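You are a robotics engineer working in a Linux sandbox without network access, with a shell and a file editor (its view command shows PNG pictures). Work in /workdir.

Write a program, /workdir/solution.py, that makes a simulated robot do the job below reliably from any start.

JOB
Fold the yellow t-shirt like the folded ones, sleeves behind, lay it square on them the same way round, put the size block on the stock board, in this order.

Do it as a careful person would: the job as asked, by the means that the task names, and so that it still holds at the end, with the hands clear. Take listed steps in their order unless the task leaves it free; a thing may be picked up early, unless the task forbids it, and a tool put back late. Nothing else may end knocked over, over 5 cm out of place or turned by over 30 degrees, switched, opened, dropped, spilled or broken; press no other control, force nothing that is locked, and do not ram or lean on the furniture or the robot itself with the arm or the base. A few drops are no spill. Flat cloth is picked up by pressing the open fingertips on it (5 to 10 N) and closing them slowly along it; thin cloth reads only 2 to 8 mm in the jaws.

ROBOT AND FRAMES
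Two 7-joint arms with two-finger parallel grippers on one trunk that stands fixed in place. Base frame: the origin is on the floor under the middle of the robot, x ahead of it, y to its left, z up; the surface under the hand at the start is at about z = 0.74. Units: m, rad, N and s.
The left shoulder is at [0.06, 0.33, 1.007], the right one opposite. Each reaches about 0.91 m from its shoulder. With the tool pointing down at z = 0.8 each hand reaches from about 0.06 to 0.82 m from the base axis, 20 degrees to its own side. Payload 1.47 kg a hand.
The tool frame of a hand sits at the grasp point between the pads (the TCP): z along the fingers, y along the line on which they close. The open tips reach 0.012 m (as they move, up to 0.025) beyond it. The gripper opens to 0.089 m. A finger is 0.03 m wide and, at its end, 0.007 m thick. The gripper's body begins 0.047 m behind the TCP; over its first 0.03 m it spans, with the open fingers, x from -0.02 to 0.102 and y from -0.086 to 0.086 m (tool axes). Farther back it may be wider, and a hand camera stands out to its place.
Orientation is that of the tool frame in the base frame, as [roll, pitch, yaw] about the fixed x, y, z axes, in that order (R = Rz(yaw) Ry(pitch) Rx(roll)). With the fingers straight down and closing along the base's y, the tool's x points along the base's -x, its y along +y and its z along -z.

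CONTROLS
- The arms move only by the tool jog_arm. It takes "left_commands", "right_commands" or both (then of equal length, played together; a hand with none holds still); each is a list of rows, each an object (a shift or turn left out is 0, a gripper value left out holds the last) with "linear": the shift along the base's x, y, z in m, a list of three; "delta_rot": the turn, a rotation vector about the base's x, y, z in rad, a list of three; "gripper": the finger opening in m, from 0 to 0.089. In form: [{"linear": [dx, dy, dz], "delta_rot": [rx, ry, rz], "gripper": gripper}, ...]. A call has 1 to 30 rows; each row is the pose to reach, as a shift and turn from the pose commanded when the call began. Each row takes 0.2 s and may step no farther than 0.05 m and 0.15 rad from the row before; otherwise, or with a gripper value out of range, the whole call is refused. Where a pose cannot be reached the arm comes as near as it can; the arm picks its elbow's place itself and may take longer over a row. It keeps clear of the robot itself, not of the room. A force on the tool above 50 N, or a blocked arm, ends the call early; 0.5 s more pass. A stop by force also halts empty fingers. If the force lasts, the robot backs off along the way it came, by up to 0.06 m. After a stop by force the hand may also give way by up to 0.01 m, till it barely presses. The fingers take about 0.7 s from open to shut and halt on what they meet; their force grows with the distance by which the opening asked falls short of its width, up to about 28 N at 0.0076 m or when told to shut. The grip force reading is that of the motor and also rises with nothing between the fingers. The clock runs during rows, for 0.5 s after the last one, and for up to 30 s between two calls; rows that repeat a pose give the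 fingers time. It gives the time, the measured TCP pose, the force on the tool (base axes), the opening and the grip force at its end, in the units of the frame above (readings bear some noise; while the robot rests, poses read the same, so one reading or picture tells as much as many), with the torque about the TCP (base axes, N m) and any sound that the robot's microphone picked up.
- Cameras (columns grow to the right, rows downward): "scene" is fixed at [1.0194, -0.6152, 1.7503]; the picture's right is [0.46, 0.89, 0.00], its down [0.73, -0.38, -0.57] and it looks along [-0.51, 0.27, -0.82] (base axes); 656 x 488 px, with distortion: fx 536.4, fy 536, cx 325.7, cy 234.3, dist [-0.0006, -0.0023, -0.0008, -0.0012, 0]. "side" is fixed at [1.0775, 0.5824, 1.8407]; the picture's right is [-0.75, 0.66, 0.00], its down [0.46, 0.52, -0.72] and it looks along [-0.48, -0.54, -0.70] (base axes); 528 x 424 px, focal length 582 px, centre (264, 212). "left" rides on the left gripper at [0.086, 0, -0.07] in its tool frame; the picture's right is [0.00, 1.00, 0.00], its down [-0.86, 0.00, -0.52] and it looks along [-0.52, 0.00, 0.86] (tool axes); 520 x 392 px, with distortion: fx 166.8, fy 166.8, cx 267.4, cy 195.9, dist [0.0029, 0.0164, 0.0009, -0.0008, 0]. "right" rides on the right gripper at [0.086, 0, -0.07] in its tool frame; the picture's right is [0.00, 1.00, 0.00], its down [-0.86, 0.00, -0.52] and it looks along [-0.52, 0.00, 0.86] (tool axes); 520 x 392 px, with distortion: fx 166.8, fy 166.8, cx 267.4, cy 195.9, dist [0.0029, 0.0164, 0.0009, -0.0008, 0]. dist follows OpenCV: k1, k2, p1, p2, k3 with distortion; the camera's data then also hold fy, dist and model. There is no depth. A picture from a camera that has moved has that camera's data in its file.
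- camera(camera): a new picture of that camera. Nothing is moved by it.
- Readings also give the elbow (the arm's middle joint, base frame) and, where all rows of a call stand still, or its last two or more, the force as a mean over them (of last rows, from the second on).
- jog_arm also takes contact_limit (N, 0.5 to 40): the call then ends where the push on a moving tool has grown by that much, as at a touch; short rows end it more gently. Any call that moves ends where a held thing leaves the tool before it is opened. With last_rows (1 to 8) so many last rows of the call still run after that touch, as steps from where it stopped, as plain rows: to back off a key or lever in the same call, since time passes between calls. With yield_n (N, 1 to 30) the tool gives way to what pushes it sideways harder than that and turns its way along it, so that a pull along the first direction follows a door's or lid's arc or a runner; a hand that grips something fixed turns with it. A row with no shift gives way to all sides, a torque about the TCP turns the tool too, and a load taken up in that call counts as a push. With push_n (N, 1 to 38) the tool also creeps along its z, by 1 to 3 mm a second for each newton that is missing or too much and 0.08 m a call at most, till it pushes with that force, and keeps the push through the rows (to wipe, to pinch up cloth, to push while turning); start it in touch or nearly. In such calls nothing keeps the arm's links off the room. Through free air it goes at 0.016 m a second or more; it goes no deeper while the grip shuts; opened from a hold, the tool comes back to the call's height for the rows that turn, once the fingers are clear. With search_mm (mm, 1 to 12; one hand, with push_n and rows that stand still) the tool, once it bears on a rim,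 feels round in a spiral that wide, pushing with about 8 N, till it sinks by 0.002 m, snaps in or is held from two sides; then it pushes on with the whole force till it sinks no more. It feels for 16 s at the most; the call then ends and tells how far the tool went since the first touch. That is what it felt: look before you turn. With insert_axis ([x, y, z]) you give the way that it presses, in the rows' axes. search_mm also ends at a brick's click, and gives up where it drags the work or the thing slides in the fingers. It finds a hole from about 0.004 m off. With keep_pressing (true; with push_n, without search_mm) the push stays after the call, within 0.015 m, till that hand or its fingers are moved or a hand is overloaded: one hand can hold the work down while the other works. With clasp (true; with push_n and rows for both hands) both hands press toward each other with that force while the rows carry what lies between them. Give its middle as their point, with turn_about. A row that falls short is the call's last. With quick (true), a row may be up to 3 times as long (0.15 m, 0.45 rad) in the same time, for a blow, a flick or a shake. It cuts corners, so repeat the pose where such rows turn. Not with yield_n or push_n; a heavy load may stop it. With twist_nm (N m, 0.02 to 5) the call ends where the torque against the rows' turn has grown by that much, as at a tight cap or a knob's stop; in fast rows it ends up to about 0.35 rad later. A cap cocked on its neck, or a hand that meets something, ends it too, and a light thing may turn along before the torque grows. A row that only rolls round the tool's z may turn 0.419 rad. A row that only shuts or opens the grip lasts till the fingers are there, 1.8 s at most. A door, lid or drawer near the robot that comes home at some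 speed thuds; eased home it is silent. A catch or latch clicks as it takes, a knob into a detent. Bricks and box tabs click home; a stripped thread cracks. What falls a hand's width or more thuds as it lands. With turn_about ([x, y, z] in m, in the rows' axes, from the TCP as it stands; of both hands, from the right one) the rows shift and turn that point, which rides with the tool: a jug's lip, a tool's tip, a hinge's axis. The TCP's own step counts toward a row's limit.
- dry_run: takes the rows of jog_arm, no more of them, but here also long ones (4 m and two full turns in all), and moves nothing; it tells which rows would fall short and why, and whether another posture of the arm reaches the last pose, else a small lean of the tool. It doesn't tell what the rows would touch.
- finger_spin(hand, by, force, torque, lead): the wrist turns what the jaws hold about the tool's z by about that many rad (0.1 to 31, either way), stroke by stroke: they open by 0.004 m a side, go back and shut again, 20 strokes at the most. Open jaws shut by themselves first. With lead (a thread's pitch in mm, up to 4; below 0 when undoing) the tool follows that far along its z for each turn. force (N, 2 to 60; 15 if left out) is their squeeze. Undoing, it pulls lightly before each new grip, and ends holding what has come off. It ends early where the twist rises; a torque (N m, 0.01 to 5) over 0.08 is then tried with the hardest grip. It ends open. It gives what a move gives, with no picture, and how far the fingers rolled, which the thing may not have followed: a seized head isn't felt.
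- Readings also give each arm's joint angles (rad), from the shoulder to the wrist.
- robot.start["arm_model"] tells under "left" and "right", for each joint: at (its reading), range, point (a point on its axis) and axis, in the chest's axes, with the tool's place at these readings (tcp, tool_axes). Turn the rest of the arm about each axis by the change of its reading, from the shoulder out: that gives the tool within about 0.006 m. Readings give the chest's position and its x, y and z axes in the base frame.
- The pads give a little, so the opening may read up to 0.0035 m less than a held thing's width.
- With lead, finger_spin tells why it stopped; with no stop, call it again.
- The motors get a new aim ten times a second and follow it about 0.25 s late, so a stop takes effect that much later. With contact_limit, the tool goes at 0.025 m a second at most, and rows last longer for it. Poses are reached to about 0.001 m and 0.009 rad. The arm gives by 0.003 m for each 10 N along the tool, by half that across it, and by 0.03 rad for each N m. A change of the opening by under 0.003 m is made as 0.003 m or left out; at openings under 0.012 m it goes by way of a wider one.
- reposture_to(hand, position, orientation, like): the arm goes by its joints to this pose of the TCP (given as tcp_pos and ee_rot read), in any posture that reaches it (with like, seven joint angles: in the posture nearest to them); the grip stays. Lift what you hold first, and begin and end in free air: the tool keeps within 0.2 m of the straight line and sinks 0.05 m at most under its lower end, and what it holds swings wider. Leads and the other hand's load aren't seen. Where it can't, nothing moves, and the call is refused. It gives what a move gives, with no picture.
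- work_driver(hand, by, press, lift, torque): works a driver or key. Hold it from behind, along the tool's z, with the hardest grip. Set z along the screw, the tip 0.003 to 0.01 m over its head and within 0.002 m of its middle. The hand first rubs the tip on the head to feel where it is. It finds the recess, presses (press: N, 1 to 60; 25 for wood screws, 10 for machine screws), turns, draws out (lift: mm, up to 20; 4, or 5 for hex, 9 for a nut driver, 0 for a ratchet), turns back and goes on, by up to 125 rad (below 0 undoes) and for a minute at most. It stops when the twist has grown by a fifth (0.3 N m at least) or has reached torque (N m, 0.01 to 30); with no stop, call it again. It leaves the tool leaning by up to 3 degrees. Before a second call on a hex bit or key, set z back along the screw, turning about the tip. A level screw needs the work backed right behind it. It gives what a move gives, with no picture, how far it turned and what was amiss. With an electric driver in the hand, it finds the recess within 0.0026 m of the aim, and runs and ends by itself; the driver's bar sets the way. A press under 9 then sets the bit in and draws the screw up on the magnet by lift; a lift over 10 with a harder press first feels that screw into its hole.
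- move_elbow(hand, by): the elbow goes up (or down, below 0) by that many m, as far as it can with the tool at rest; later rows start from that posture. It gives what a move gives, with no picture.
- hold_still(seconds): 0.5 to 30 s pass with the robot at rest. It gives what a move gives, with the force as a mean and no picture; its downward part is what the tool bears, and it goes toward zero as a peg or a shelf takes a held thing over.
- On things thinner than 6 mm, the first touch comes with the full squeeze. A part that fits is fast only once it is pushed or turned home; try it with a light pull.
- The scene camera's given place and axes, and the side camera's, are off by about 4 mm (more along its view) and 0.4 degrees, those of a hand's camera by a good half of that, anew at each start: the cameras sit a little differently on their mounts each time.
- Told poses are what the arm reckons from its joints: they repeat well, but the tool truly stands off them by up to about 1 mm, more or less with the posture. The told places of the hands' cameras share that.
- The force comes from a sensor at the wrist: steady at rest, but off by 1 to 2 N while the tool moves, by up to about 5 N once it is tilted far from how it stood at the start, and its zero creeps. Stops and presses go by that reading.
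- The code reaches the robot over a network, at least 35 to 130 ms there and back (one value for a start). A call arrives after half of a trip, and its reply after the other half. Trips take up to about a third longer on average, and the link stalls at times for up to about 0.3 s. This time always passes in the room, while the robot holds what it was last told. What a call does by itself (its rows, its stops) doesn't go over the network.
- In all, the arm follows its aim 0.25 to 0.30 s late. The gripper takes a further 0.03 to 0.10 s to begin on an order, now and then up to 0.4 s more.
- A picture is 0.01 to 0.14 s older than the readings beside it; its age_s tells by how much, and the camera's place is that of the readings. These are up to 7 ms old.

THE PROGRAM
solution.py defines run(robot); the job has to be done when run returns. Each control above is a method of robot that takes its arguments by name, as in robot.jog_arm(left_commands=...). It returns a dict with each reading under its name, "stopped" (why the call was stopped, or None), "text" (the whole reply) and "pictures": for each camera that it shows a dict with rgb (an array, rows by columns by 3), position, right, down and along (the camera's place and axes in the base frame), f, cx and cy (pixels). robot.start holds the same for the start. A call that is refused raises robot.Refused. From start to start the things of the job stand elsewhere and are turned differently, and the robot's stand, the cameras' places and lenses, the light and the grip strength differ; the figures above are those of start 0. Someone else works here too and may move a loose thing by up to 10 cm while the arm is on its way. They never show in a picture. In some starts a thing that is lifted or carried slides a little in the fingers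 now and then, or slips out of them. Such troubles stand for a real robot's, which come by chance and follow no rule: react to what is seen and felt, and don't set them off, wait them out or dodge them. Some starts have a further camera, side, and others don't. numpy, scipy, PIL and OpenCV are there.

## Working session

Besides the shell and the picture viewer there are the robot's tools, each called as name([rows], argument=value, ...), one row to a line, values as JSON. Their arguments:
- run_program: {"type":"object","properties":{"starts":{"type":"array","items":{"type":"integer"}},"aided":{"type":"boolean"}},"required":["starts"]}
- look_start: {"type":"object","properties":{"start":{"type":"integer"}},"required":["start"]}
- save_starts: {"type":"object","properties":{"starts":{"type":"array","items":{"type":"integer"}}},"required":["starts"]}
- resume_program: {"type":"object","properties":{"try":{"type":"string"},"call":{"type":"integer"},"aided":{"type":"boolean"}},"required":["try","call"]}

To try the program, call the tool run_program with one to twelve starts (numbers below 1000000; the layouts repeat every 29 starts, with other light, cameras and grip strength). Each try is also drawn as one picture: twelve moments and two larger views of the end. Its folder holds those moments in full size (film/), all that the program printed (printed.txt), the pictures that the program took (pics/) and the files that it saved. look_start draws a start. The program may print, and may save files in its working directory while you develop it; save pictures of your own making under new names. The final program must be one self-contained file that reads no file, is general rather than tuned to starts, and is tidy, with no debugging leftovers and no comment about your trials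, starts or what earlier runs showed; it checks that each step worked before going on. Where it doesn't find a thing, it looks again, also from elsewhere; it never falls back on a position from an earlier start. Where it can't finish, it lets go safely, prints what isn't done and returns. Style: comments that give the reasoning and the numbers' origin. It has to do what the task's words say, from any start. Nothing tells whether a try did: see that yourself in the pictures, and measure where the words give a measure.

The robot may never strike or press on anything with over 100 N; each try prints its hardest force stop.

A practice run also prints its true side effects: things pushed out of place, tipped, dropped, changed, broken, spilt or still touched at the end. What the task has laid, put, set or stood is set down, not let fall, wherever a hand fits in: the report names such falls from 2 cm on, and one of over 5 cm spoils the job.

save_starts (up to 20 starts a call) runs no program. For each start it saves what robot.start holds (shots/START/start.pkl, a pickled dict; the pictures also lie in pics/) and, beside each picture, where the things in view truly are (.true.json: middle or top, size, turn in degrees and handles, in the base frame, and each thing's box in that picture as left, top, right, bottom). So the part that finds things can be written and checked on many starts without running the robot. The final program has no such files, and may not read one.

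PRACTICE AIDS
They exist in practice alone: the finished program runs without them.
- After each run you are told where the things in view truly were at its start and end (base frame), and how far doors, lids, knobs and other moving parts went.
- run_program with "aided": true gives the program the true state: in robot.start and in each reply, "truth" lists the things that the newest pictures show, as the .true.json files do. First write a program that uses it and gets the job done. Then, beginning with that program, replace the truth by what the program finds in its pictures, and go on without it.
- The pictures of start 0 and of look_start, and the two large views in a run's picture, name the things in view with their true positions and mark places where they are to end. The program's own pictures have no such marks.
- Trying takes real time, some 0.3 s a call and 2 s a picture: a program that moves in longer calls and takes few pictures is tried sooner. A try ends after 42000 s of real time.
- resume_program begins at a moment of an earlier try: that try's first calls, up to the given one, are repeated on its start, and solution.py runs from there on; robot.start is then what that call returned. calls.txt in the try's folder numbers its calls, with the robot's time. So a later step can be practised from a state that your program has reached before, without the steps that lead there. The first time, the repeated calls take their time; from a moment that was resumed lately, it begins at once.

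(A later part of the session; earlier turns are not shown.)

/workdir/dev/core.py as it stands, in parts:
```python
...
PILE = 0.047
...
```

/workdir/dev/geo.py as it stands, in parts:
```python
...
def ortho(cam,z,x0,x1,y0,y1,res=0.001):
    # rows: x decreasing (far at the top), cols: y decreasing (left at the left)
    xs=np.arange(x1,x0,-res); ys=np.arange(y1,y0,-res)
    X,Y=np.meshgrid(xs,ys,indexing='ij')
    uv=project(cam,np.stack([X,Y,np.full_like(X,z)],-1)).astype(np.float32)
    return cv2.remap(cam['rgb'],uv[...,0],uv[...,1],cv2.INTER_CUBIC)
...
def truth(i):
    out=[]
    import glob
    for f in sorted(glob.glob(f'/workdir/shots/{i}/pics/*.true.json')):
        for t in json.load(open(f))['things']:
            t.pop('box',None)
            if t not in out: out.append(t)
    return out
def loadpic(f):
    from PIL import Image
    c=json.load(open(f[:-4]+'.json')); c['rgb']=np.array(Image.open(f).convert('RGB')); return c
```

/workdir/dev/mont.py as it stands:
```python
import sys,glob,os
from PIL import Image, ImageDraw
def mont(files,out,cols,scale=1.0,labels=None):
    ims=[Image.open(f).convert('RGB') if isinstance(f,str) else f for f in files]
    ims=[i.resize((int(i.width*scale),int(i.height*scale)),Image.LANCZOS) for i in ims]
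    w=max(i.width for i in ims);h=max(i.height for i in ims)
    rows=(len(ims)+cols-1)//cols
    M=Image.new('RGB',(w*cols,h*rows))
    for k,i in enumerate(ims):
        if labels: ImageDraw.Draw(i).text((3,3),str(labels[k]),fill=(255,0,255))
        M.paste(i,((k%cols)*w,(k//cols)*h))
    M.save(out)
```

run_program(starts=[42,32,36,48,40,47,55,39,31,34,49,50], aided=true)

```text
start 42: the program ran to its end; ended at 149 s after 95 calls; force stops 0; side effects: none; picture: runs/009_start42/film.png
truly, at the start (base frame, m): yellow t-shirt middle [0.619, -0.255, 0.742], its own corners (two of the hem, then the upper outer ends) [[0.845, -0.081, 0.742], [0.857, -0.413, 0.742], [0.513, -0.512, 0.743], [0.495, -0.007, 0.742]], the middle of its top edge [0.417, -0.262, 0.742], 100% lying open; size block middle [0.512, 0.136, 0.751], turned -95.0 degrees; stock board top [0.58, -0.665, 0.745], turned -90.0 degrees; plywood shirt bin middle [0.753, 0.104, 0.765], turned -95.0 degrees
truly, at the end (base frame, m): yellow t-shirt middle [0.609, -0.672, 0.799], its own corners (two of the hem, then the upper outer ends) [[0.699, -0.641, 0.797], [0.693, -0.703, 0.795], [0.642, -0.625, 0.796], [0.633, -0.718, 0.803]], the middle of its top edge [0.72, -0.675, 0.788], 27% lying open; size block middle [0.458, -0.675, 0.756], turned -179.0 degrees

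start 32: the program ran to its end; ended at 168 s after 107 calls; force stops 0; side effects: none; picture: runs/009_start32/film.png
truly, at the start (base frame, m): yellow t-shirt middle [0.632, -0.255, 0.742], its own corners (two of the hem, then the upper outer ends) [[0.397, -0.418, 0.742], [0.403, -0.085, 0.742], [0.751, -0.005, 0.743], [0.743, -0.509, 0.742]], the middle of its top edge [0.834, -0.258, 0.742], 100% lying open; size block middle [0.517, 0.131, 0.751], turned -114.0 degrees; stock board top [0.58, -0.665, 0.745], turned -90.0 degrees; plywood shirt bin middle [0.752, 0.141, 0.765], turned -97.0 degrees; stock board middle [0.58, -0.665, 0.742], turned -90.0 degrees; folded yellow t-shirt middle [0.616, -0.663, 0.776], turned -89.0 degrees; folded yellow t-shirt middle [0.623, -0.668, 0.755], turned -91.0 degrees
truly, at the end (base frame, m): yellow t-shirt middle [0.606, -0.671, 0.799], its own corners (two of the hem, then the upper outer ends) [[0.707, -0.627, 0.796], [0.706, -0.694, 0.802], [0.613, -0.719, 0.795], [0.632, -0.71, 0.808]], the middle of its top edge [0.712, -0.669, 0.794], 26% lying open; size block middle [0.457, -0.666, 0.756], turned -179.0 degrees

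start 36: the program ran to its end; ended at 160 s after 95 calls; force stops 0; side effects: none; picture: runs/009_start36/film.png
truly, at the start (base frame, m): yellow t-shirt middle [0.632, -0.255, 0.742], its own corners (two of the hem, then the upper outer ends) [[0.39, -0.407, 0.742], [0.411, -0.074, 0.742], [0.763, -0.011, 0.743], [0.73, -0.515, 0.742]], the middle of its top edge [0.834, -0.268, 0.742], 100% lying open; size block middle [0.482, 0.118, 0.751], turned -103.0 degrees; stock board top [0.58, -0.665, 0.745], turned -90.0 degrees; folded yellow t-shirt middle [0.616, -0.663, 0.776], turned -89.0 degrees; stock board middle [0.58, -0.665, 0.742], turned -90.0 degrees; folded yellow t-shirt middle [0.623, -0.668, 0.755], turned -91.0 degrees; plywood shirt bin middle [0.755, 0.131, 0.765], turned -91.0 degrees
truly, at the end (base frame, m): yellow t-shirt middle [0.606, -0.668, 0.8], its own corners (two of the hem, then the upper outer ends) [[0.697, -0.638, 0.796], [0.7, -0.697, 0.799], [0.637, -0.614, 0.797], [0.631, -0.719, 0.8]], the middle of its top edge [0.713, -0.658, 0.788], 25% lying open; size block middle [0.46, -0.665, 0.756], turned -179.0 degrees

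start 48: the program ran to its end; ended at 171 s after 102 calls; force stops 0; side effects: none; picture: runs/009_start48/film.png
truly, at the start (base frame, m): yellow t-shirt middle [0.619, -0.255, 0.742], its own corners (two of the hem, then the upper outer ends) [[0.859, -0.1, 0.742], [0.843, -0.432, 0.742], [0.492, -0.501, 0.743], [0.517, 0.003, 0.742]], the middle of its top edge [0.417, -0.245, 0.742], 100% lying open; size block middle [0.49, 0.164, 0.751], turned -60.0 degrees; stock board top [0.58, -0.665, 0.745], turned -90.0 degrees; folded yellow t-shirt middle [0.616, -0.663, 0.776], turned -89.0 degrees; stock board middle [0.58, -0.665, 0.742], turned -90.0 degrees; folded yellow t-shirt middle [0.623, -0.668, 0.755], turned -91.0 degrees
truly, at the end (base frame, m): yellow t-shirt middle [0.607, -0.665, 0.799], its own corners (two of the hem, then the upper outer ends) [[0.695, -0.637, 0.796], [0.7, -0.701, 0.797], [0.634, -0.628, 0.801], [0.639, -0.708, 0.808]], the middle of its top edge [0.717, -0.666, 0.788], 28% lying open; size block middle [0.459, -0.671, 0.756], turned -178.0 degrees

start 40: the program ran to its end; ended at 152 s after 96 calls; force stops 0; side effects: none; picture: runs/009_start40/film.png
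truly, at the start (base frame, m): yellow t-shirt middle [0.619, -0.254, 0.742], its own corners (two of the hem, then the upper outer ends) [[0.87, -0.117, 0.742], [0.829, -0.448, 0.742], [0.475, -0.491, 0.743], [0.536, 0.01, 0.742]], the middle of its top edge [0.418, -0.23, 0.742], 100% lying open; size block middle [0.513, 0.14, 0.751], turned -96.0 degrees; stock board top [0.578, -0.681, 0.745], turned -91.0 degrees; folded yellow t-shirt middle [0.613, -0.68, 0.776], turned -90.0 degrees; stock board middle [0.578, -0.681, 0.742], turned -91.0 degrees; folded yellow t-shirt middle [0.621, -0.685, 0.755], turned -92.0 degrees
truly, at the end (base frame, m): yellow t-shirt middle [0.6, -0.685, 0.8], its own corners (two of the hem, then the upper outer ends) [[0.693, -0.662, 0.8], [0.697, -0.711, 0.801], [0.623, -0.64, 0.796], [0.617, -0.744, 0.804]], the middle of its top edge [0.71, -0.681, 0.792], 25% lying open; size block middle [0.457, -0.685, 0.756], turned -179.0 degrees

start 47: the program ran to its end; ended at 157 s after 95 calls; force stops 0; side effects: none; picture: runs/009_start47/film.png
truly, at the start (base frame, m): yellow t-shirt middle [0.632, -0.255, 0.742], its own corners (two of the hem, then the upper outer ends) [[0.394, -0.412, 0.742], [0.407, -0.08, 0.742], [0.756, -0.008, 0.743], [0.737, -0.512, 0.742]], the middle of its top edge [0.834, -0.263, 0.742], 100% lying open; size block middle [0.479, 0.115, 0.751], turned -87.0 degrees; stock board top [0.58, -0.697, 0.745], turned -92.0 degrees; plywood shirt bin middle [0.808, 0.136, 0.765], turned -92.0 degrees; folded yellow t-shirt middle [0.615, -0.697, 0.776], turned -92.0 degrees; stock board middle [0.58, -0.697, 0.742], turned -92.0 degrees; folded yellow t-shirt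 middle [0.623, -0.703, 0.755], turned -93.0 degrees
truly, at the end (base frame, m): yellow t-shirt middle [0.6, -0.699, 0.8], its own corners (two of the hem, then the upper outer ends) [[0.692, -0.672, 0.796], [0.696, -0.72, 0.797], [0.607, -0.709, 0.796], [0.626, -0.753, 0.801]], the middle of its top edge [0.709, -0.7, 0.789], 25% lying open; size block middle [0.457, -0.697, 0.756], turned 179.0 degrees

start 55: the program ran to its end; ended at 182 s after 116 calls; force stops 0; side effects: none; picture: runs/009_start55/film.png
truly, at the start (base frame, m): yellow t-shirt middle [0.619, -0.355, 0.742], its own corners (two of the hem, then the upper outer ends) [[0.838, -0.172, 0.742], [0.863, -0.504, 0.742], [0.524, -0.616, 0.743], [0.485, -0.112, 0.742]], the middle of its top edge [0.417, -0.371, 0.742], 100% lying open; size block middle [0.509, 0.042, 0.751], turned -86.0 degrees; stock board top [0.58, -0.765, 0.745], turned -90.0 degrees; plywood shirt bin middle [0.73, 0.015, 0.765], turned -100.0 degrees
truly, at the end (base frame, m): yellow t-shirt middle [0.607, -0.775, 0.799], its own corners (two of the hem, then the upper outer ends) [[0.688, -0.755, 0.803], [0.687, -0.807, 0.796], [0.649, -0.733, 0.797], [0.649, -0.817, 0.804]], the middle of its top edge [0.718, -0.769, 0.788], 27% lying open; size block middle [0.46, -0.766, 0.756], turned 1.0 degrees

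start 39: the program ran to its end; ended at 189 s after 117 calls; force stops 0; side effects: none; picture: runs/009_start39/film.png
truly, at the start (base frame, m): yellow t-shirt middle [0.582, -0.354, 0.742], its own corners (two of the hem, then the upper outer ends) [[0.382, -0.558, 0.742], [0.325, -0.23, 0.742], [0.652, -0.086, 0.743], [0.738, -0.583, 0.742]], the middle of its top edge [0.781, -0.319, 0.742], 100% lying open; size block middle [0.441, 0.012, 0.751], turned -83.0 degrees; stock board top [0.526, -0.807, 0.745], turned -84.0 degrees; plywood shirt bin middle [0.708, 0.049, 0.765], turned -88.0 degrees
truly, at the end (base frame, m): yellow t-shirt middle [0.546, -0.799, 0.801], its own corners (two of the hem, then the upper outer ends) [[0.632, -0.719, 0.799], [0.639, -0.841, 0.788], [0.556, -0.845, 0.794], [0.582, -0.851, 0.8]], the middle of its top edge [0.652, -0.78, 0.79], 27% lying open; size block middle [0.405, -0.831, 0.756], turned -82.0 degrees

start 31: the program ran to its end; ended at 160 s after 97 calls; force stops 0; side effects: none; picture: runs/009_start31/film.png
truly, at the start (base frame, m): yellow t-shirt middle [0.669, -0.155, 0.742], its own corners (two of the hem, then the upper outer ends) [[0.896, 0.018, 0.742], [0.905, -0.315, 0.742], [0.561, -0.411, 0.743], [0.547, 0.094, 0.742]], the middle of its top edge [0.467, -0.161, 0.742], 100% lying open; size block middle [0.533, 0.214, 0.751], turned -72.0 degrees; stock board top [0.63, -0.565, 0.745], turned -90.0 degrees; folded yellow t-shirt middle [0.666, -0.563, 0.776], turned -89.0 degrees; stock board middle [0.63, -0.565, 0.742], turned -90.0 degrees; folded yellow t-shirt middle [0.673, -0.568, 0.755], turned -91.0 degrees; plywood shirt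 bin middle [0.845, 0.187, 0.765], turned -109.0 degrees
truly, at the end (base frame, m): yellow t-shirt middle [0.658, -0.579, 0.8], its own corners (two of the hem, then the upper outer ends) [[0.756, -0.558, 0.799], [0.743, -0.605, 0.801], [0.702, -0.526, 0.797], [0.679, -0.629, 0.8]], the middle of its top edge [0.765, -0.575, 0.795], 25% lying open; size block middle [0.51, -0.568, 0.756], turned -179.0 degrees; stock board middle [0.63, -0.565, 0.742], turned -90.0 degrees; folded yellow t-shirt middle [0.666, -0.565, 0.776], turned -89.0 degrees

start 34: the program ran to its end; ended at 187 s after 111 calls; force stops 0; side effects: none; picture: runs/009_start34/film.png
truly, at the start (base frame, m): yellow t-shirt middle [0.682, -0.255, 0.742], its own corners (two of the hem, then the upper outer ends) [[0.444, -0.414, 0.742], [0.456, -0.081, 0.742], [0.805, -0.007, 0.743], [0.788, -0.512, 0.742]], the middle of its top edge [0.884, -0.262, 0.742], 100% lying open; size block middle [0.545, 0.134, 0.751], turned -92.0 degrees; stock board top [0.629, -0.693, 0.745], turned -84.0 degrees; folded yellow t-shirt middle [0.664, -0.687, 0.776], turned -83.0 degrees; stock board middle [0.629, -0.693, 0.742], turned -84.0 degrees; folded yellow t-shirt middle [0.674, -0.686, 0.755], turned -84.0 degrees
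truly, at the end (base frame, m): yellow t-shirt middle [0.656, -0.695, 0.8], its own corners (two of the hem, then the upper outer ends) [[0.74, -0.655, 0.796], [0.747, -0.718, 0.799], [0.677, -0.636, 0.797], [0.694, -0.733, 0.805]], the middle of its top edge [0.765, -0.675, 0.788], 27% lying open; size block middle [0.507, -0.704, 0.756], turned -173.0 degrees

start 49: the program ran to its end; ended at 164 s after 101 calls; force stops 0; side effects: none; picture: runs/009_start49/film.png
truly, at the start (base frame, m): yellow t-shirt middle [0.619, -0.305, 0.742], its own corners (two of the hem, then the upper outer ends) [[0.845, -0.13, 0.742], [0.857, -0.463, 0.742], [0.514, -0.562, 0.743], [0.495, -0.057, 0.742]], the middle of its top edge [0.417, -0.313, 0.742], 100% lying open; size block middle [0.479, 0.069, 0.751], turned -111.0 degrees; stock board top [0.581, -0.732, 0.745], turned -99.0 degrees
truly, at the end (base frame, m): yellow t-shirt middle [0.608, -0.741, 0.799], its own corners (two of the hem, then the upper outer ends) [[0.698, -0.727, 0.802], [0.694, -0.777, 0.801], [0.647, -0.698, 0.797], [0.635, -0.787, 0.803]], the middle of its top edge [0.714, -0.752, 0.788], 26% lying open; size block middle [0.461, -0.714, 0.756], turned 172.0 degrees

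start 50: the program ran to its end; ended at 167 s after 102 calls; force stops 0; side effects: none; picture: runs/009_start50/film.png
truly, at the start (base frame, m): yellow t-shirt middle [0.669, -0.206, 0.742], its own corners (two of the hem, then the upper outer ends) [[0.868, -0.001, 0.742], [0.927, -0.329, 0.742], [0.601, -0.475, 0.743], [0.512, 0.022, 0.742]], the middle of its top edge [0.47, -0.242, 0.742], 100% lying open; size block middle [0.565, 0.21, 0.751], turned -82.0 degrees; stock board top [0.63, -0.615, 0.745], turned -90.0 degrees; folded yellow t-shirt middle [0.666, -0.613, 0.776], turned -89.0 degrees; stock board middle [0.63, -0.615, 0.742], turned -90.0 degrees; folded yellow t-shirt middle [0.673, -0.618, 0.755], turned -91.0 degrees; plywood shirt bin middle [0.731, 0.154, 0.765], turned -89.0 degrees
truly, at the end (base frame, m): yellow t-shirt middle [0.652, -0.624, 0.8], its own corners (two of the hem, then the upper outer ends) [[0.751, -0.575, 0.797], [0.75, -0.637, 0.804], [0.668, -0.657, 0.795], [0.68, -0.661, 0.804]], the middle of its top edge [0.758, -0.623, 0.795], 26% lying open; size block middle [0.508, -0.626, 0.756], turned -88.0 degrees
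```

```bash
cd /workdir; cp dev/steps.py dev/steps_009.py; cp dev/core.py dev/core_009.py
for s in 42 32 36 48 40 47 55 39 31 34 49 50; do echo "== $s"; grep -E "side_wipe|STOP|ASTRAY|REPOST|BUNDLE|ON PILE|Error|GiveUp" runs/009_start$s/log.txt | grep -v "as much as was asked" | cut -c1-170; grep -E "pinched|dragged|folded over|laid" runs/009_start$s/log.txt | sed -E 's/^\[([0-9]+) [0-9]+s\] (.).*w(0\.[0-9]+) r.*w(0\.[0-9]+)/\2 \3 \4/; s/0\.0+([0-9])/\1/g' | tr '\n' ';'; echo; done; cat > dev/onpile.py <<'E'
"""onpile.py RUN start...: hand-camera pictures taken over the bundle and over the pile after the lay-down -> dev/m2.png"""
import sys,glob,os,re; sys.path.insert(0,'/workdir/dev')
from mont import mont
from geo import *
from PIL import Image
run=sys.argv[1]; ims=[];labs=[]
for st in sys.argv[2:]:
    d=f'/workdir/runs/{run}_start{st}'; C=[(f,loadpic(f)) for f in sorted(glob.glob(f'{d}/pics/*_right.png'))[1:]]
    b=[t for t in truth(int(st)%29) if t['name']=='stock board'][0]; a=np.radians(b['yaw']+90); U=np.array([np.cos(a),np.sin(a)]); W=np.array([-U[1],U[0]])
    pc=np.array(b.get('top',b.get('centre'))[:2])+0.036*U+0.002*W
    over=[(f,c) for f,c in C if np.linalg.norm(np.array(c['position'][:2])-pc)<0.045 and c['position'][2]>1.09]
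    bund=[(f,c) for f,c in C if abs(c['position'][2]-1.04)<0.006 and c['position'][1]>pc[1]+0.2]
    res=float(os.environ.get('RES',0.001))
    for f,c in (bund[-1:] if os.environ.get('BUNDLE') else over[-1:]):
        if os.environ.get('BUNDLE'): x,y=c['position'][:2]; im=ortho(c,0.755,x-0.15,x+0.15,y-0.13,y+0.13,res)
        else:
            x,y=pc; B=(x-0.16,x+0.15,y-0.14,y+0.14); im=ortho(c,0.797,*B,res).copy()
            for su in(-1,1):
                for sv in(-1,1):
                    p=pc+su*0.1145*U+sv*0.0945*W; cv2.circle(im,(int((B[3]-p[1])/res),int((B[1]-p[0])/res)),2,(0,0,255),-1)
        ims.append(Image.fromarray(im)); labs.append(f'{st}/{os.path.basename(f)[:3]}')
mont(ims,'/workdir/dev/m2.png',6,labels=labs)
E
RES=0.0009 python3 dev/onpile.py 009 42 32 36 48 40 47 55 39 31 34 49 50
```

```text
== 42
[0 0s] 13 /workdir/runs/009_start42 side_wipe=0 sh_in=0.034 sh_thick=0.005 cross=0.03 hang=0.05 carry_in=0.034
[36 57s] REPOSTURE right [-0.19,0.0,0.0,1.9,0.0,1.2,1.401] [-0.251,-0.155,0.061,2.232,0.009,1.065,1.393] None
[66 106s] BUNDLE F(0.544,-0.154,0.7) 0.230 [0.197,0.195,0.191,0.189,0.188,0.187,0.186,0.185,0.183,0.182,0.185,0.185]
[77 124s] ON PILE [0.005,-0.006] -0.590 0.228 [0.193,0.19,0.19,0.191,0.19,0.187,0.189,0.189,0.188,0.187,0.186,0.188]
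p 39 23;d 39 23;f 39 23;p 44 23;f 39 23;p 69 85;d 39 44;f 39 44;p 200 69;l 200 69;
== 32
[0 0s] 3 /workdir/runs/009_start32 side_wipe=0 sh_in=0.034 sh_thick=0.007 cross=0.06 hang=0.06 carry_in=0.034
[64 106s] BUNDLE F(0.532,-0.166,-1.5) 0.217 [0.182,0.179,0.178,0.179,0.178,0.178,0.179,0.18,0.179,0.177,0.175,0.174]
[75 123s] ON PILE [0.002,-0.004] 0.819 0.223 [0.179,0.178,0.178,0.18,0.181,0.182,0.182,0.182,0.184,0.184,0.182,0.181]
[87 138s] STOP stopped in row 8 (right hand): the held thing left the tool; the commanded pose is now the measured one
[95 150s] REPOSTURE right [0.662,0.0,0.0,1.9,0.0,1.2,-0.313] [0.668,-0.154,-0.007,2.229,-0.002,1.065,-0.314] None
p 27 24;d 27 24;f 27 24;p 40 40;f 40 40;p 64 52;d 60 48;f 64 48;p 204 100;l 204 92;
== 36
[0 0s] 7 /workdir/runs/009_start36 side_wipe=0 sh_in=0.042 sh_thick=0.005 cross=0.03 hang=0.08 carry_in=0.034
[36 62s] REPOSTURE right [-0.186,0.0,0.0,1.9,0.0,1.2,1.379] [-0.26,-0.154,0.068,2.231,0.014,1.066,1.365] None
[66 112s] BUNDLE F(0.532,-0.157,0.5) 0.225 [0.179,0.175,0.173,0.174,0.175,0.175,0.175,0.173,0.172,0.17,0.172,0.172]
[77 132s] ON PILE [0.0,-0.003] 2.446 0.222 [0.18,0.177,0.175,0.175,0.176,0.175,0.174,0.174,0.176,0.175,0.176,0.178]
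p 36 23;d 36 23;f 36 23;p 40 23;f 36 23;p 80 80;d 48 71;f 48 71;p 195 80;l 195 76;
== 48
[0 0s] 19 /workdir/runs/009_start48 side_wipe=0 sh_in=0.042 sh_thick=0.007 cross=0.06 hang=0.09 carry_in=0.034
[13 24s] REPOSTURE right [-0.178,0.0,0.0,1.9,0.0,1.2,0.429] [-0.185,-0.155,0.007,2.232,-0.002,1.063,0.426] None
[67 115s] BUNDLE F(0.528,-0.140,-1.3) 0.229 [0.2,0.197,0.194,0.191,0.192,0.192,0.19,0.189,0.189,0.188,0.187,0.19]
[78 135s] ON PILE [0.003,-0.002] -0.476 0.225 [0.197,0.197,0.198,0.201,0.2,0.198,0.195,0.195,0.196,0.196,0.195,0.195]
p 33 33;d 33 33;f 33 33;p 37 19;f 37 19;p 56 63;d 52 59;f 52 59;p 204 67;l 204 63;
== 40
[0 0s] 11 /workdir/runs/009_start40 side_wipe=0 sh_in=0.034 sh_thick=0.005 cross=0.03 hang=0.05 carry_in=0.042
[17 29s] REPOSTURE right [-0.451,0.0,0.0,1.9,0.0,1.2,-0.676] [-0.436,-0.152,-0.014,2.227,-0.002,1.07,-0.674] None
[67 107s] BUNDLE F(0.550,-0.156,2.0) 0.219 [0.179,0.176,0.172,0.17,0.171,0.171,0.17,0.17,0.17,0.169,0.168,0.168]
[78 124s] ON PILE [-0.0,-0.0] 3.598 0.218 [0.177,0.177,0.177,0.179,0.179,0.178,0.177,0.177,0.178,0.178,0.179,0.18]
p 36 29;d 36 29;f 36 29;p 40 29;f 36 29;p 68 48;d 40 44;f 40 44;p 200 100;l 200 96;
== 47
[0 0s] 18 /workdir/runs/009_start47 side_wipe=0 sh_in=0.034 sh_thick=0.007 cross=0.06 hang=0.06 carry_in=0.042
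[27 43s] REPOSTURE right [-0.123,0.0,0.0,1.9,0.0,1.2,1.439] [-0.176,-0.157,0.052,2.234,0.007,1.061,1.431] None
[66 108s] BUNDLE F(0.542,-0.163,-0.0) 0.216 [0.177,0.173,0.171,0.169,0.169,0.169,0.168,0.168,0.167,0.165,0.163,0.162]
[77 128s] ON PILE [-0.003,0.001] 1.872 0.221 [0.175,0.173,0.175,0.174,0.173,0.173,0.172,0.174,0.174,0.174,0.175,0.176]
p 36 23;d 36 23;f 36 23;p 36 26;f 36 26;p 79 76;d 43 43;f 43 43;p 205 106;l 205 96;
== 55
[0 0s] 26 /workdir/runs/009_start55 side_wipe=0.02 sh_in=0.042 sh_thick=0.005 cross=0.03 hang=0.08 carry_in=0.042
[13 21s] REPOSTURE right [-0.37,0.0,0.0,1.9,0.0,1.2,0.4] [-0.379,-0.155,0.01,2.231,-0.002,1.066,0.401] None
[73 120s] BUNDLE F(0.544,-0.255,-0.7) 0.229 [0.185,0.184,0.182,0.183,0.182,0.182,0.183,0.183,0.183,0.183,0.187,0.189]
[84 137s] ON PILE [0.001,-0.01] 0.139 0.223 [0.187,0.186,0.186,0.185,0.184,0.184,0.184,0.185,0.188,0.189,0.188,0.189]
[96 155s] STOP stopped in row 20 (right hand): the held thing left the tool; the commanded pose is now the measured one
[104 165s] REPOSTURE right [-0.597,0.0,0.0,1.9,0.0,1.2,0.731] [-0.595,-0.152,-0.003,2.227,0.0,1.068,0.728] None
p 37 25;d 37 25;f 37 25;p 19 19;f 19 19;p 81 81;d 81 68;f 81 68;p 201 93;l 201 84;
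== 39
[0 0s] 10 /workdir/runs/009_start39 side_wipe=0.02 sh_in=0.042 sh_thick=0.007 cross=0.06 hang=0.09 carry_in=0.042
[39 60s] STOP stopped in row 1 (left hand): the held thing left the tool; the commanded pose is now the measured one
[41 64s] STOP stopped in row 9 (left hand): the held thing left the tool; the commanded pose is now the measured one
[76 127s] BUNDLE F(0.517,-0.275,-3.7) 0.221 [0.173,0.172,0.174,0.182,0.187,0.19,0.192,0.194,0.194,0.194,0.194,0.196]
[87 146s] ON PILE [-0.004,0.002] 5.562 0.218 [0.176,0.175,0.181,0.187,0.19,0.192,0.193,0.196,0.197,0.196,0.191,0.192]
[113 184s] REPOSTURE right [-0.983,0.0,0.0,1.9,0.0,1.2,-1.118] [-0.956,-0.157,-0.024,2.234,-0.007,1.063,-1.115] None
p 32 25;d 32 25;f 32 25;p 11 29;p 0 29;p 22 29;f 22 29;p 83 47;d 72 43;f 72 43;p 202 72;l 202 68;
== 31
[0 0s] 2 /workdir/runs/009_start31 side_wipe=0.02 sh_in=0.034 sh_thick=0.005 cross=0.03 hang=0.05 carry_in=0.034
[3 2s] ASTRAY right [0.597,-0.539,0.992] [0.512,-0.417,0.984] ['right hand out of reach, approached as far as the arm can: row 4 (row 4: joint 7 at its end (1 is at the s
[4 4s] ASTRAY left [0.52,0.16,1.029] [0.52,0.124,1.019] ['right hand out of reach, approached as far as the arm can: row 1 (row 1: joint 7 at its end (1 is at the shoulde
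[4 4s] ASTRAY right [0.512,-0.487,1.004] [0.512,-0.423,0.986] ['right hand out of reach, approached as far as the arm can: row 1 (row 1: joint 7 at its end (1 is at the s
[6 11s] REPOSTURE right [-0.202,0.0,0.0,1.9,0.0,1.2,2.285] [-0.265,-0.154,0.061,2.229,0.01,1.065,2.276] None
[68 115s] BUNDLE F(0.564,-0.063,0.3) 0.219 [0.175,0.171,0.17,0.171,0.171,0.17,0.171,0.17,0.168,0.169,0.171,0.173]
[79 133s] ON PILE [0.002,-0.01] 1.490 0.218 [0.177,0.178,0.179,0.179,0.181,0.183,0.182,0.183,0.184,0.183,0.183,0.185]
p 44 29;d 44 29;f 44 29;p 36 23;f 36 23;p 75 88;d 39 52;f 39 52;p 200 83;l 200 81;
== 34
[0 0s] 5 /workdir/runs/009_start34 side_wipe=0.02 sh_in=0.034 sh_thick=0.007 cross=0.06 hang=0.06 carry_in=0.034
[33 58s] REPOSTURE right [-0.082,0.0,0.0,1.9,0.0,1.2,1.552] [-0.159,-0.154,0.075,2.231,0.01,1.065,1.545] None
[72 129s] BUNDLE F(0.582,-0.170,1.6) 0.222 [0.19,0.188,0.185,0.186,0.186,0.186,0.185,0.184,0.184,0.183,0.183,0.182]
[83 146s] ON PILE [0.002,-0.006] 0.062 0.219 [0.186,0.184,0.183,0.183,0.184,0.184,0.185,0.187,0.19,0.189,0.188,0.186]
p 36 19;d 36 19;f 36 19;p 24 19;f 24 19;p 84 67;d 77 60;f 77 65;p 197 72;l 197 67;
== 49
[0 0s] 20 /workdir/runs/009_start49 side_wipe=0.02 sh_in=0.042 sh_thick=0.005 cross=0.03 hang=0.08 carry_in=0.034
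[33 56s] REPOSTURE right [-0.236,0.0,0.0,1.9,0.0,1.2,1.359] [-0.29,-0.157,0.052,2.234,0.005,1.063,1.356] None
[72 120s] BUNDLE F(0.529,-0.210,-1.7) 0.220 [0.19,0.186,0.18,0.179,0.18,0.177,0.179,0.178,0.177,0.177,0.178,0.18]
[83 139s] ON PILE [0.003,-0.004] 2.249 0.219 [0.189,0.185,0.182,0.179,0.178,0.176,0.175,0.176,0.176,0.178,0.181,0.185]
p 37 23;d 37 23;f 37 23;p 39 23;f 37 23;p 71 80;d 71 71;f 71 71;p 200 71;l 200 71;
== 50
[0 0s] 21 /workdir/runs/009_start50 side_wipe=0.02 sh_in=0.042 sh_thick=0.007 cross=0.06 hang=0.09 carry_in=0.034
[13 21s] REPOSTURE right [-0.117,0.0,0.0,1.9,0.0,1.2,0.354] [-0.136,-0.155,0.017,2.232,0.003,1.063,0.351] None
[67 112s] BUNDLE F(0.562,-0.112,1.4) 0.219 [0.185,0.182,0.178,0.176,0.176,0.176,0.175,0.174,0.173,0.174,0.174,0.176]
[78 128s] ON PILE [-0.001,-0.007] 3.169 0.220 [0.185,0.185,0.183,0.182,0.182,0.181,0.183,0.183,0.184,0.184,0.185,0.185]
p 37 25;d 37 19;f 37 19;p 37 28;f 37 28;p 71 68;d 68 59;f 68 65;p 201 96;l 201 87;
```

View /workdir/dev/m2.png

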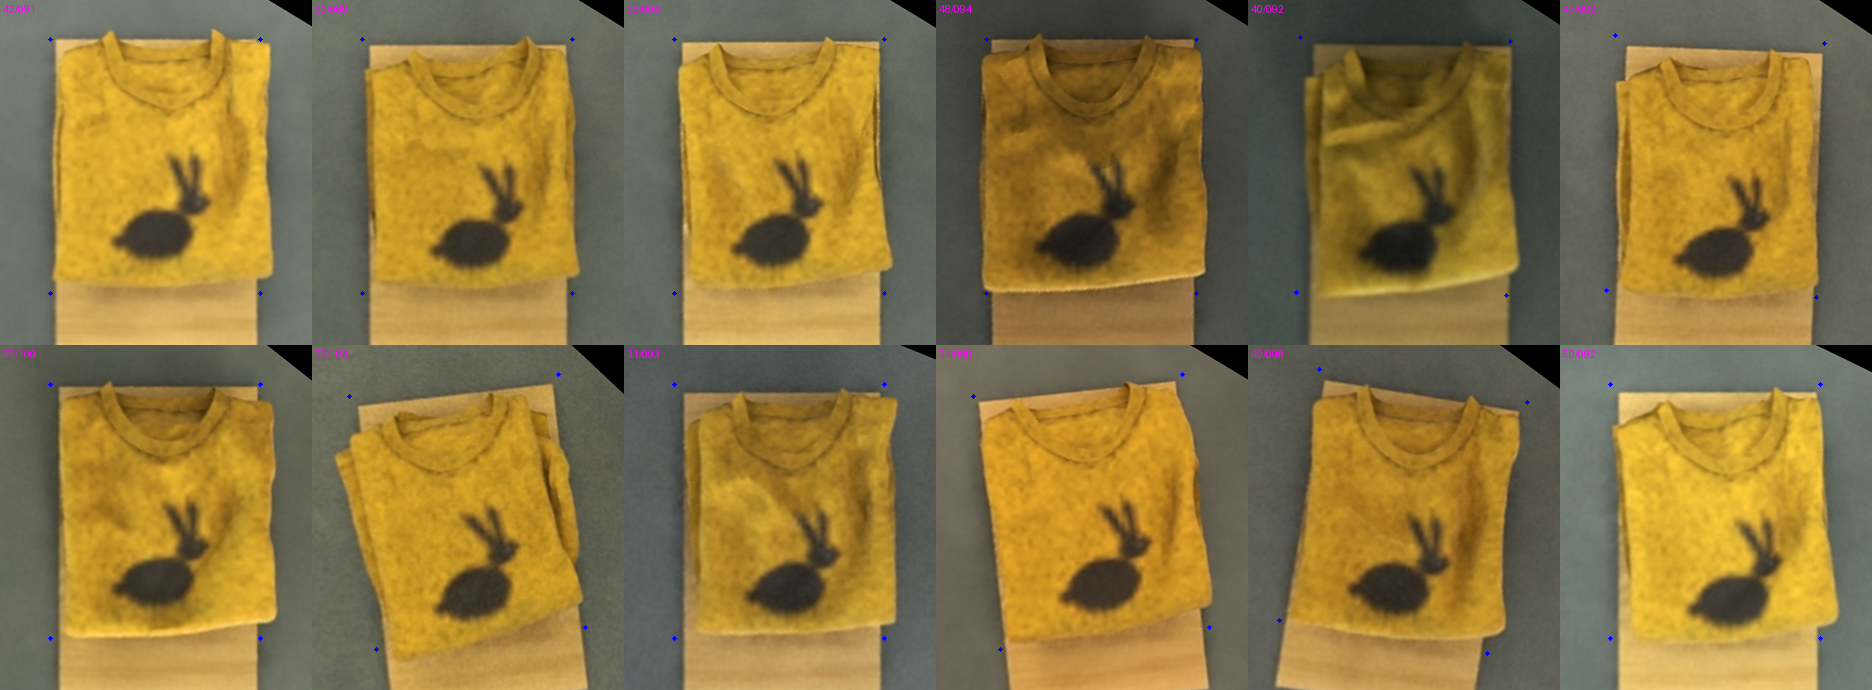

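```bash
cd /workdir; cat > dev/tab.py <<'E'
import sys,re,numpy as np
run=sys.argv[1]
for st in sys.argv[2:]:
    L=open(f'/workdir/runs/{run}_start{st}/log.txt').read().split('\n')
    g=lambda k:[l.split('] ',1)[1] for l in L if '] '+k in l]
    arr=lambda l:np.array(eval(re.findall(r'\[[^\]]*\]',l)[-1]))*1000
    ends=lambda a:'%3d/%3d'%(a[:4].mean(),a[-4:].mean())
    pile=[' '.join(l.split()[2:]) for l in g('pile')]
    near=g('near crease')[0]; F=[l for l in g('folded F')]
    sv=g('survey')[0].split()
    print(st,'pile',pile[0],'|',pile[-1].split()[-1],'shirt',sv[2],sv[3],sv[4],'near',near.split()[2],ends(arr(near)),'strip',ends(arr(F[0])),ends(arr(F[2])),'bundle',ends(arr(g('BUNDLE')[0])) if g('BUNDLE') else '',ends(arr(g('ON PILE')[0])) if g('ON PILE') else '')
E
python3 dev/tab.py 009 42 32 36 48 40 47 55 39 31 34 49 50; sed -n 2,32p runs/009_start39/log.txt | cut -c1-150
```

```text
42 pile 0.225 0.184 | 0.184 shirt 0.444 [0.112,0.255] [-0.218,0.163] near [0.089,0.099]  97/ 99 strip 181/188 186/186 bundle 193/183 191/187
32 pile 0.220 0.180 | 0.179 shirt 0.448 [0.115,0.256] [-0.22,0.161] near [0.087,0.097] 100/ 97 strip 179/178 188/182 bundle 179/176 178/182
36 pile 0.220 0.180 | 0.180 shirt 0.449 [0.114,0.257] [-0.22,0.161] near [0.087,0.097]  89/ 92 strip 175/181 175/176 bundle 175/171 176/176
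48 pile 0.226 0.185 | 0.185 shirt 0.444 [0.111,0.255] [-0.217,0.163] near [0.09,0.1]  92/ 94 strip 184/188 190/192 bundle 195/188 198/195
40 pile 0.219 0.179 | 0.180 shirt 0.446 [0.117,0.255] [-0.22,0.164] near [0.087,0.097]  84/ 89 strip 176/177 179/173 bundle 174/168 177/178
47 pile 0.220 0.180 | 0.179 shirt 0.451 [0.114,0.259] [-0.221,0.162] near [0.087,0.097]  95/ 98 strip 177/175 172/170 bundle 172/164 174/174
55 pile 0.221 0.181 | 0.181 shirt 0.447 [0.113,0.257] [-0.218,0.161] near [0.088,0.098]  86/ 91 strip 178/187 190/195 bundle 183/185 186/188
39 pile 0.220 0.179 | 0.179 shirt 0.457 [0.115,0.259] [-0.223,0.162] near [0.087,0.097]  98/ 96 strip 186/177 173/165 bundle 175/194 179/194
31 pile 0.219 0.179 | 0.178 shirt 0.445 [0.112,0.255] [-0.218,0.163] near [0.087,0.097]  92/ 91 strip 172/179 181/184 bundle 171/170 178/183
34 pile 0.222 0.181 | 0.182 shirt 0.447 [0.111,0.259] [-0.219,0.162] near [0.087,0.097]  94/ 96 strip 182/187 187/190 bundle 187/183 184/188
49 pile 0.221 0.181 | 0.181 shirt 0.434 [0.115,0.254] [-0.215,0.162] near [0.088,0.098]  94/102 strip 178/189 176/180 bundle 183/178 183/180
50 pile 0.221 0.180 | 0.181 shirt 0.442 [0.114,0.254] [-0.217,0.162] near [0.087,0.097]  97/100 strip 177/179 180/178 bundle 180/174 183/184
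[4 4s] pile F(0.558,-0.801,8.1) 0.220 0.179
[4 4s] survey F(0.566,-0.357,9.6) 0.457 [0.115,0.259] [-0.223,0.162] 0.286
[4 4s] stroke 127.000 45
[10 15s] open F(0.575,-0.392,-40.2) F(0.580,-0.377,-33.1) [0.016,0.059,0.066]
[10 15s] stroke 117.674 5
[16 24s] open F(0.575,-0.392,-61.6) F(0.544,-0.353,-47.6) [0.005,0.045,0.08]
[16 24s] stroke 97.000 0
[22 35s] open F(0.575,-0.392,-90.0) F(0.575,-0.394,-89.5) [0.004,0.041,0.051]
[24 37s] hover left [37.897,-16.581] [3.333,2.746] 131 [0.003,0.01]
[25 37s] hover right [9.319,-2.906] [5.504,-1.602] 154 [0.001,0.003]
[27 41s] pinched l [0.478,-0.207,0.742] F[-2, 0, 6] w0.0032 r [0.355,-0.51,0.742] F[-1, -1, 5] w0.0025
[28 42s] dragged l [0.38,-0.205,0.762] F[0, 0, 0] w0.0032 r [0.256,-0.508,0.764] F[0, 0, 0] w0.0025
[29 42s] far half F(0.481,-0.394,-89.5) F(0.494,-0.396,-96.0) [0.003,0.033,0.037]
[30 46s] folded over l [0.476,-0.188,0.756] F[0, -1, 0] w0.0032 r [0.52,-0.51,0.755] F[0, 0, 0] w0.0025
[33 50s] far half F(0.494,-0.396,-96.0) F(0.495,-0.389,-97.9) [0.002,0.035,0.036]
[33 50s] near crease [0.087,0.097] [0.104,0.102,0.09,0.096,0.097,0.098,0.099,0.097,0.097,0.097,0.097,0.096]
[35 54s] hover left [-4.006,-35.452] [-1.526,0.231] 159 [0.001,0.002]
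[36 54s] hover right [-1.415,0.684] [-0.43,-0.693] 179 [0.001,0.002]
[38 59s] pinched l [0.656,-0.24,0.747] F[2, 1, 9] w0.0011 r [0.709,-0.529,0.742] F[1, 0, 5] w0.0029
[39 60s] STOP stopped in row 1 (left hand): the held thing left the tool; the commanded pose is now the measured one
[41 64s] STOP stopped in row 9 (left hand): the held thing left the tool; the commanded pose is now the measured one
[41 64s] pinched l [0.65,-0.238,0.748] F[0, 0, 2] w0.0000 r [0.709,-0.529,0.743] F[0, 0, 1] w0.0029
[44 69s] pinched l [0.645,-0.238,0.747] F[2, 0, 9] w0.0022 r [0.709,-0.529,0.743] F[0, 0, 0] w0.0029
[45 72s] folded over l [0.557,-0.191,0.748] F[0, 0, 4] w0.0022 r [0.435,-0.491,0.755] F[0, 0, 0] w0.0029
[48 77s] folded F(0.494,-0.389,-97.9) F(0.493,-0.382,-97.2) 0.439 [0.185,0.183,0.187,0.189,0.189,0.188,0.181,0.177,0.177,0.177,0.177,0.177]
[54 87s] folded F(0.498,-0.387,225.0) F(0.495,-0.387,230.5) 0.428 [0.176,0.173,0.174,0.174,0.175,0.174,0.174,0.174,0.172,0.169,0.169,0.17]
[60 98s] folded F(0.548,-0.257,180.0) F(0.548,-0.263,181.0) 0.422 [0.178,0.176,0.17,0.17,0.172,0.174,0.176,0.174,0.17,0.164,0.164,0.164]
[63 101s] shoulders {'left': '[0.2,-0.078]', 'right': '[0.203,0.079]'} {'left': '[0.198,-0.073]', 'right': '[0.201,0.077]'}
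[65 106s] pinched l [0.39,-0.201,0.745] F[-1, -1, 4] w0.0083 r [0.39,-0.335,0.745] F[0, 0, 5] w0.0047
[66 108s] dragged l [0.238,-0.204,0.783] F[0, -1, 0] w0.0072 r [0.239,-0.337,0.783] F[0, 0, 0] w0.0043
[67 108s] hem -0.063 0.011 [0.199,0.002] {'left': '[0.157,-0.065]', 'right': '[0.159,0.069]'}
```

```bash
cd /workdir; awk '{print}' runs/009_start42/joints.txt | sed -E 's/ l \[.*\] r / /; s/, /,/g' | awk 'NR<=40{printf "%s\n",$0}' | cut -c1-80 | paste - - | column -t -s$'\t'; echo; sed -E 's/ l \[.*\] r / /; s/, /,/g' runs/009_start31/joints.txt | head -5; sed -E 's/ l \[.*\] r / /; s/, /,/g' runs/009_start48/joints.txt | head -11; python3 - <<'E'
import re,glob,numpy as np
Q=[]
for f in glob.glob('/workdir/runs/009_start*/joints.txt'):
    for l in open(f): Q.append(eval(re.findall(r'\[[^\]]*\]',l)[1]))
print('left min',np.min(Q,0),'max',np.max(Q,0))
E
```

```text
3 [0.512,-0.417,0.972] y37 [2.0,-1.7,-0.9,1.9,-1.4,2.2,-3.1]
4 [0.512,-0.423,0.974] y37 [2.1,-1.8,-0.7,1.9,-1.6,2.4,-3.1]
5 [0.512,-0.423,0.974] y37 [2.1,-1.8,-0.7,1.9,-1.6,2.4,-3.1]
7 [0.6,-0.54,0.981] y158 [-0.4,0.2,0.0,1.8,-0.0,0.9,0.0]
9 [0.639,-0.289,0.784] y159 [-0.1,0.6,0.2,1.8,-0.1,0.8,0.5]
3 [0.576,-0.59,0.981] y153 [-1.2,0.2,0.8,1.8,-0.2,0.9,0.1]
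5 [0.553,-0.37,0.783] y148 [-0.8,0.4,0.8,2.1,-0.4,0.8,0.8]
6 [0.554,-0.37,0.746] y148 [-0.8,0.5,0.7,2.1,-0.5,0.7,0.8]
7 [0.671,-0.425,0.743] y195 [-0.7,0.9,0.7,1.5,-0.7,1.0,-0.0]
8 [0.671,-0.425,0.771] y195 [-0.7,0.8,0.7,1.5,-0.6,1.0,-0.1]
9 [0.361,-0.465,0.921] y195 [-1.2,-0.6,0.7,2.5,0.4,1.1,-1.0]
11 [0.586,-0.425,0.785] y145 [-2.5,-0.7,2.2,1.9,0.7,0.9,-0.1]
12 [0.587,-0.425,0.899] y145 [-2.4,-0.5,2.0,1.8,0.5,1.1,0.1]
14 [0.587,-0.425,0.785] y145 [-0.2,0.4,0.0,2.0,0.0,0.8,0.4]
15 [0.586,-0.425,0.745] y145 [-0.2,0.5,0.0,2.0,0.0,0.7,0.4]
16 [0.701,-0.424,0.744] y193 [-0.3,0.9,0.2,1.4,-0.1,0.9,-0.3]
left min [ 0.  -1.2 -0.8  0.7 -0.8  0.3 -2.7] max [1.6 1.3 0.6 2.7 0.5 1.6 3.1]bash: column: command not found
```

```bash
cd /workdir; BOX="(0.24,0.90,-0.36,0.34)" RES=0.002 COLS=5 python3 dev/sv.py 009 scene 1,3,4,5,6,7,8,9,10,11 39; cp dev/m2.png dev/m1.png; for s in 42 32 36 48 40 47 55 39 31 34 49 50; do echo "$s: $(grep -E 'stroke|open F' runs/009_start$s/log.txt | sed -E 's/^[^]]*\] //; s/stroke/S/; s/open //; s/0\.([0-9])/.\1/g' | tr '\n' ' ')"; done | cut -c1-290
```

```text
42: S 127 25 F(.633,-.291,226.2) F(.636,-.294,224.8) [.001,.007,.012] S 127 15 F(.633,-.291,27.0) F(.634,-.298,268.8) [.002,.004,.007] 
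32: S 127.000 5 F(.628,-.294,-45.4) F(.627,-.293,-44.4) [.002,.006,.054] S 97.819 0 F(.628,-.294,-9.0) F(.631,-.296,-89.4) [.002,.003,.005] 
36: S 127.000 5 F(.633,-.298,313.3) F(.637,-.297,314.3) [.002,.004,.007] S 97.169 0 F(.633,-.298,27.0) F(.639,-.300,271.2) [.002,.003,.005] 
48: S 127 25 F(.637,-.282,223.4) F(.650,-.284,221.7) [.002,.012,.019] S 127 15 F(.637,-.282,27.0) F(.645,-.296,268.8) [.002,.011,.015] 
40: S 127 30 F(.643,-.294,221.4) F(.648,-.304,219.6) [.001,.002,.004] S 127 20 F(.643,-.294,27.0) F(.647,-.305,269.0) [.001,.002,.008] 
47: S 127.000 5 F(.639,-.286,313.8) F(.635,-.278,315.2) [.001,.004,.009] S 97.585 0 F(.639,-.286,27.0) F(.639,-.283,27.5) [.002,.004,.006] 
55: S 127 40 F(.625,-.392,227.1) F(.624,-.392,225.7) [.002,.011,.074] S 127 35 F(.625,-.392,27.0) F(.603,-.412,259.7) [.002,.024,.037] S 127 0 F(.625,-.392,27.0) F(.616,-.403,266.5) [.003,.029,.043] 
39: S 127.000 45 F(.575,-.392,-4.2) F(.580,-.377,-33.1) [.016,.059,.066] S 117.674 5 F(.575,-.392,-61.6) F(.544,-.353,-47.6) [.005,.045,.08] S 97.000 0 F(.575,-.392,-9.0) F(.575,-.394,-89.5) [.004,.041,.051] 
31: S 127 10 F(.679,-.195,226.0) F(.679,-.196,224.0) [.001,.008,.074] S 127 0 F(.679,-.195,27.0) F(.676,-.196,269.4) [.001,.005,.007] 
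34: S 127.000 5 F(.691,-.292,314.1) F(.693,-.286,314.8) [.001,.003,.004] S 97.379 0 F(.691,-.292,27.0) F(.669,-.304,288.8) [.005,.019,.028] S 97.000 0 F(.691,-.292,27.0) F(.678,-.282,266.3) [.004,.023,.049] 
49: S 127 30 F(.652,-.343,226.0) F(.657,-.356,223.9) [.002,.007,.013] S 127 25 F(.652,-.343,27.0) F(.651,-.369,266.8) [.004,.011,.017] S 127 0 F(.652,-.343,27.0) F(.652,-.350,268.6) [.004,.014,.024] 
50: S 127 10 F(.688,-.248,23.2) F(.688,-.249,228.4) [.001,.008,.01] S 127 0 F(.688,-.248,27.0) F(.684,-.255,268.8) [.001,.007,.011] 
```

View /workdir/dev/m1.png

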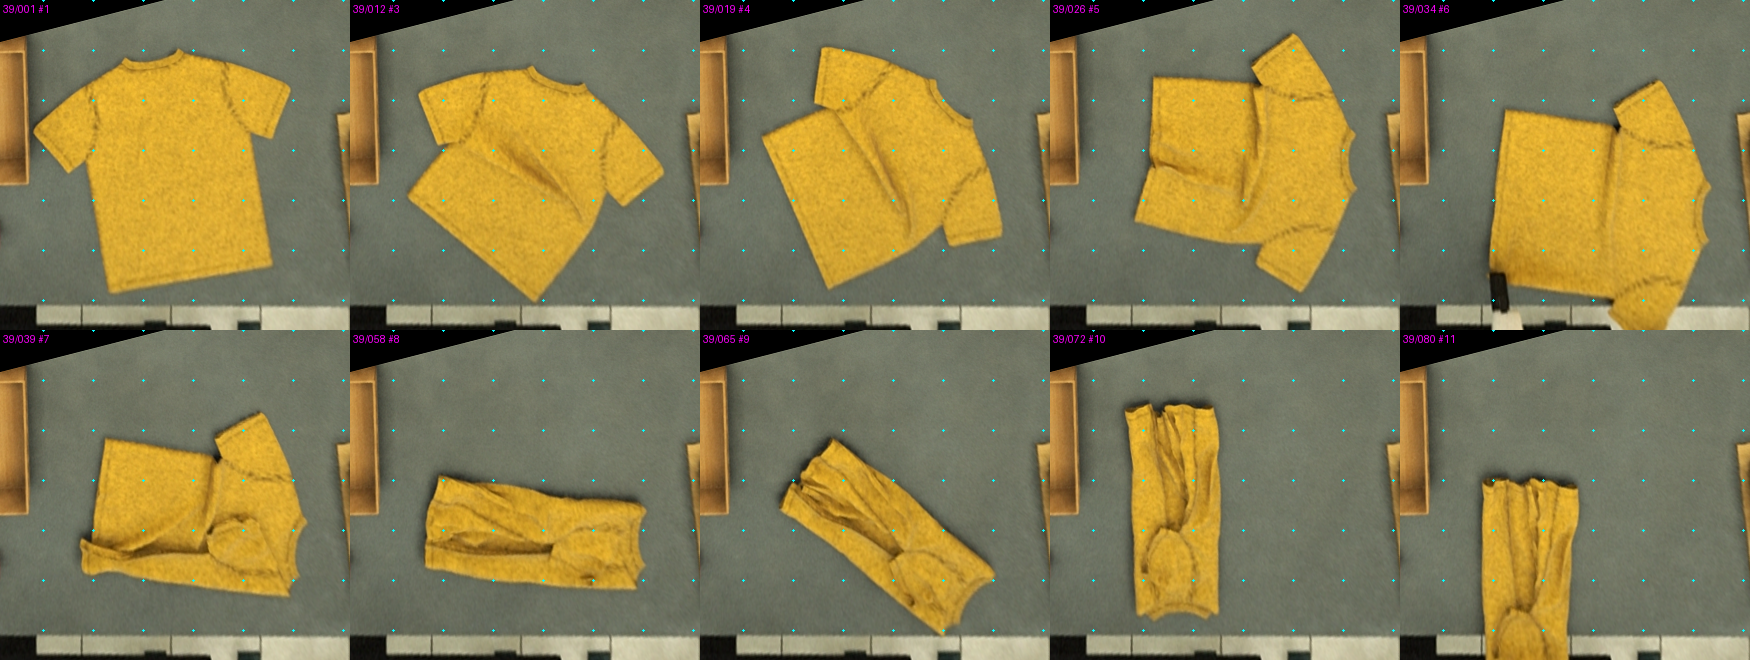

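```bash
cd /workdir; BOX="(0.30,0.98,-0.36,0.34)" RES=0.0023 COLS=6 python3 dev/sv.py 009 scene 3,4,5 34 55 48 49; sed -E 's/, /,/g' runs/009_start34/joints.txt | sed -n 7,12p
```

```text
11 l [0.617,-0.151,0.791] y165 [0.9,0.8,-0.2,1.5,-0.2,0.4,0.7] r [0.787,-0.41,0.785] y193 [-0.4,1.2,0.7,0.7,-0.7,1.3,-0.1]
12 l [0.615,-0.151,0.752] y164 [0.9,0.9,-0.2,1.5,-0.2,0.4,0.7] r [0.788,-0.408,0.746] y193 [-0.4,1.3,0.7,0.7,-0.7,1.2,-0.1]
13 l [0.731,-0.142,0.753] y120 [0.4,1.3,0.4,0.7,-0.2,0.7,-0.5] r [0.673,-0.447,0.743] y148 [-0.7,0.8,0.6,1.6,-0.6,0.8,0.8]
14 l [0.731,-0.142,0.781] y120 [0.4,1.3,0.4,0.8,-0.2,0.7,-0.5] r [0.671,-0.446,0.769] y148 [-0.7,0.8,0.6,1.6,-0.6,0.9,0.7]
15 l [0.36,-0.142,0.921] y120 [0.6,0.3,0.4,1.7,-0.2,1.1,0.1] r [0.361,-0.446,0.92] y148 [-1.1,-0.6,0.6,2.6,0.4,1.1,-0.2]
17 l [0.626,-0.156,0.788] y151 [0.6,0.9,0.2,1.2,-0.3,0.7,0.4] r [0.733,-0.446,0.785] y178 [-0.5,1.0,0.7,1.1,-0.6,1.2,0.1]
```

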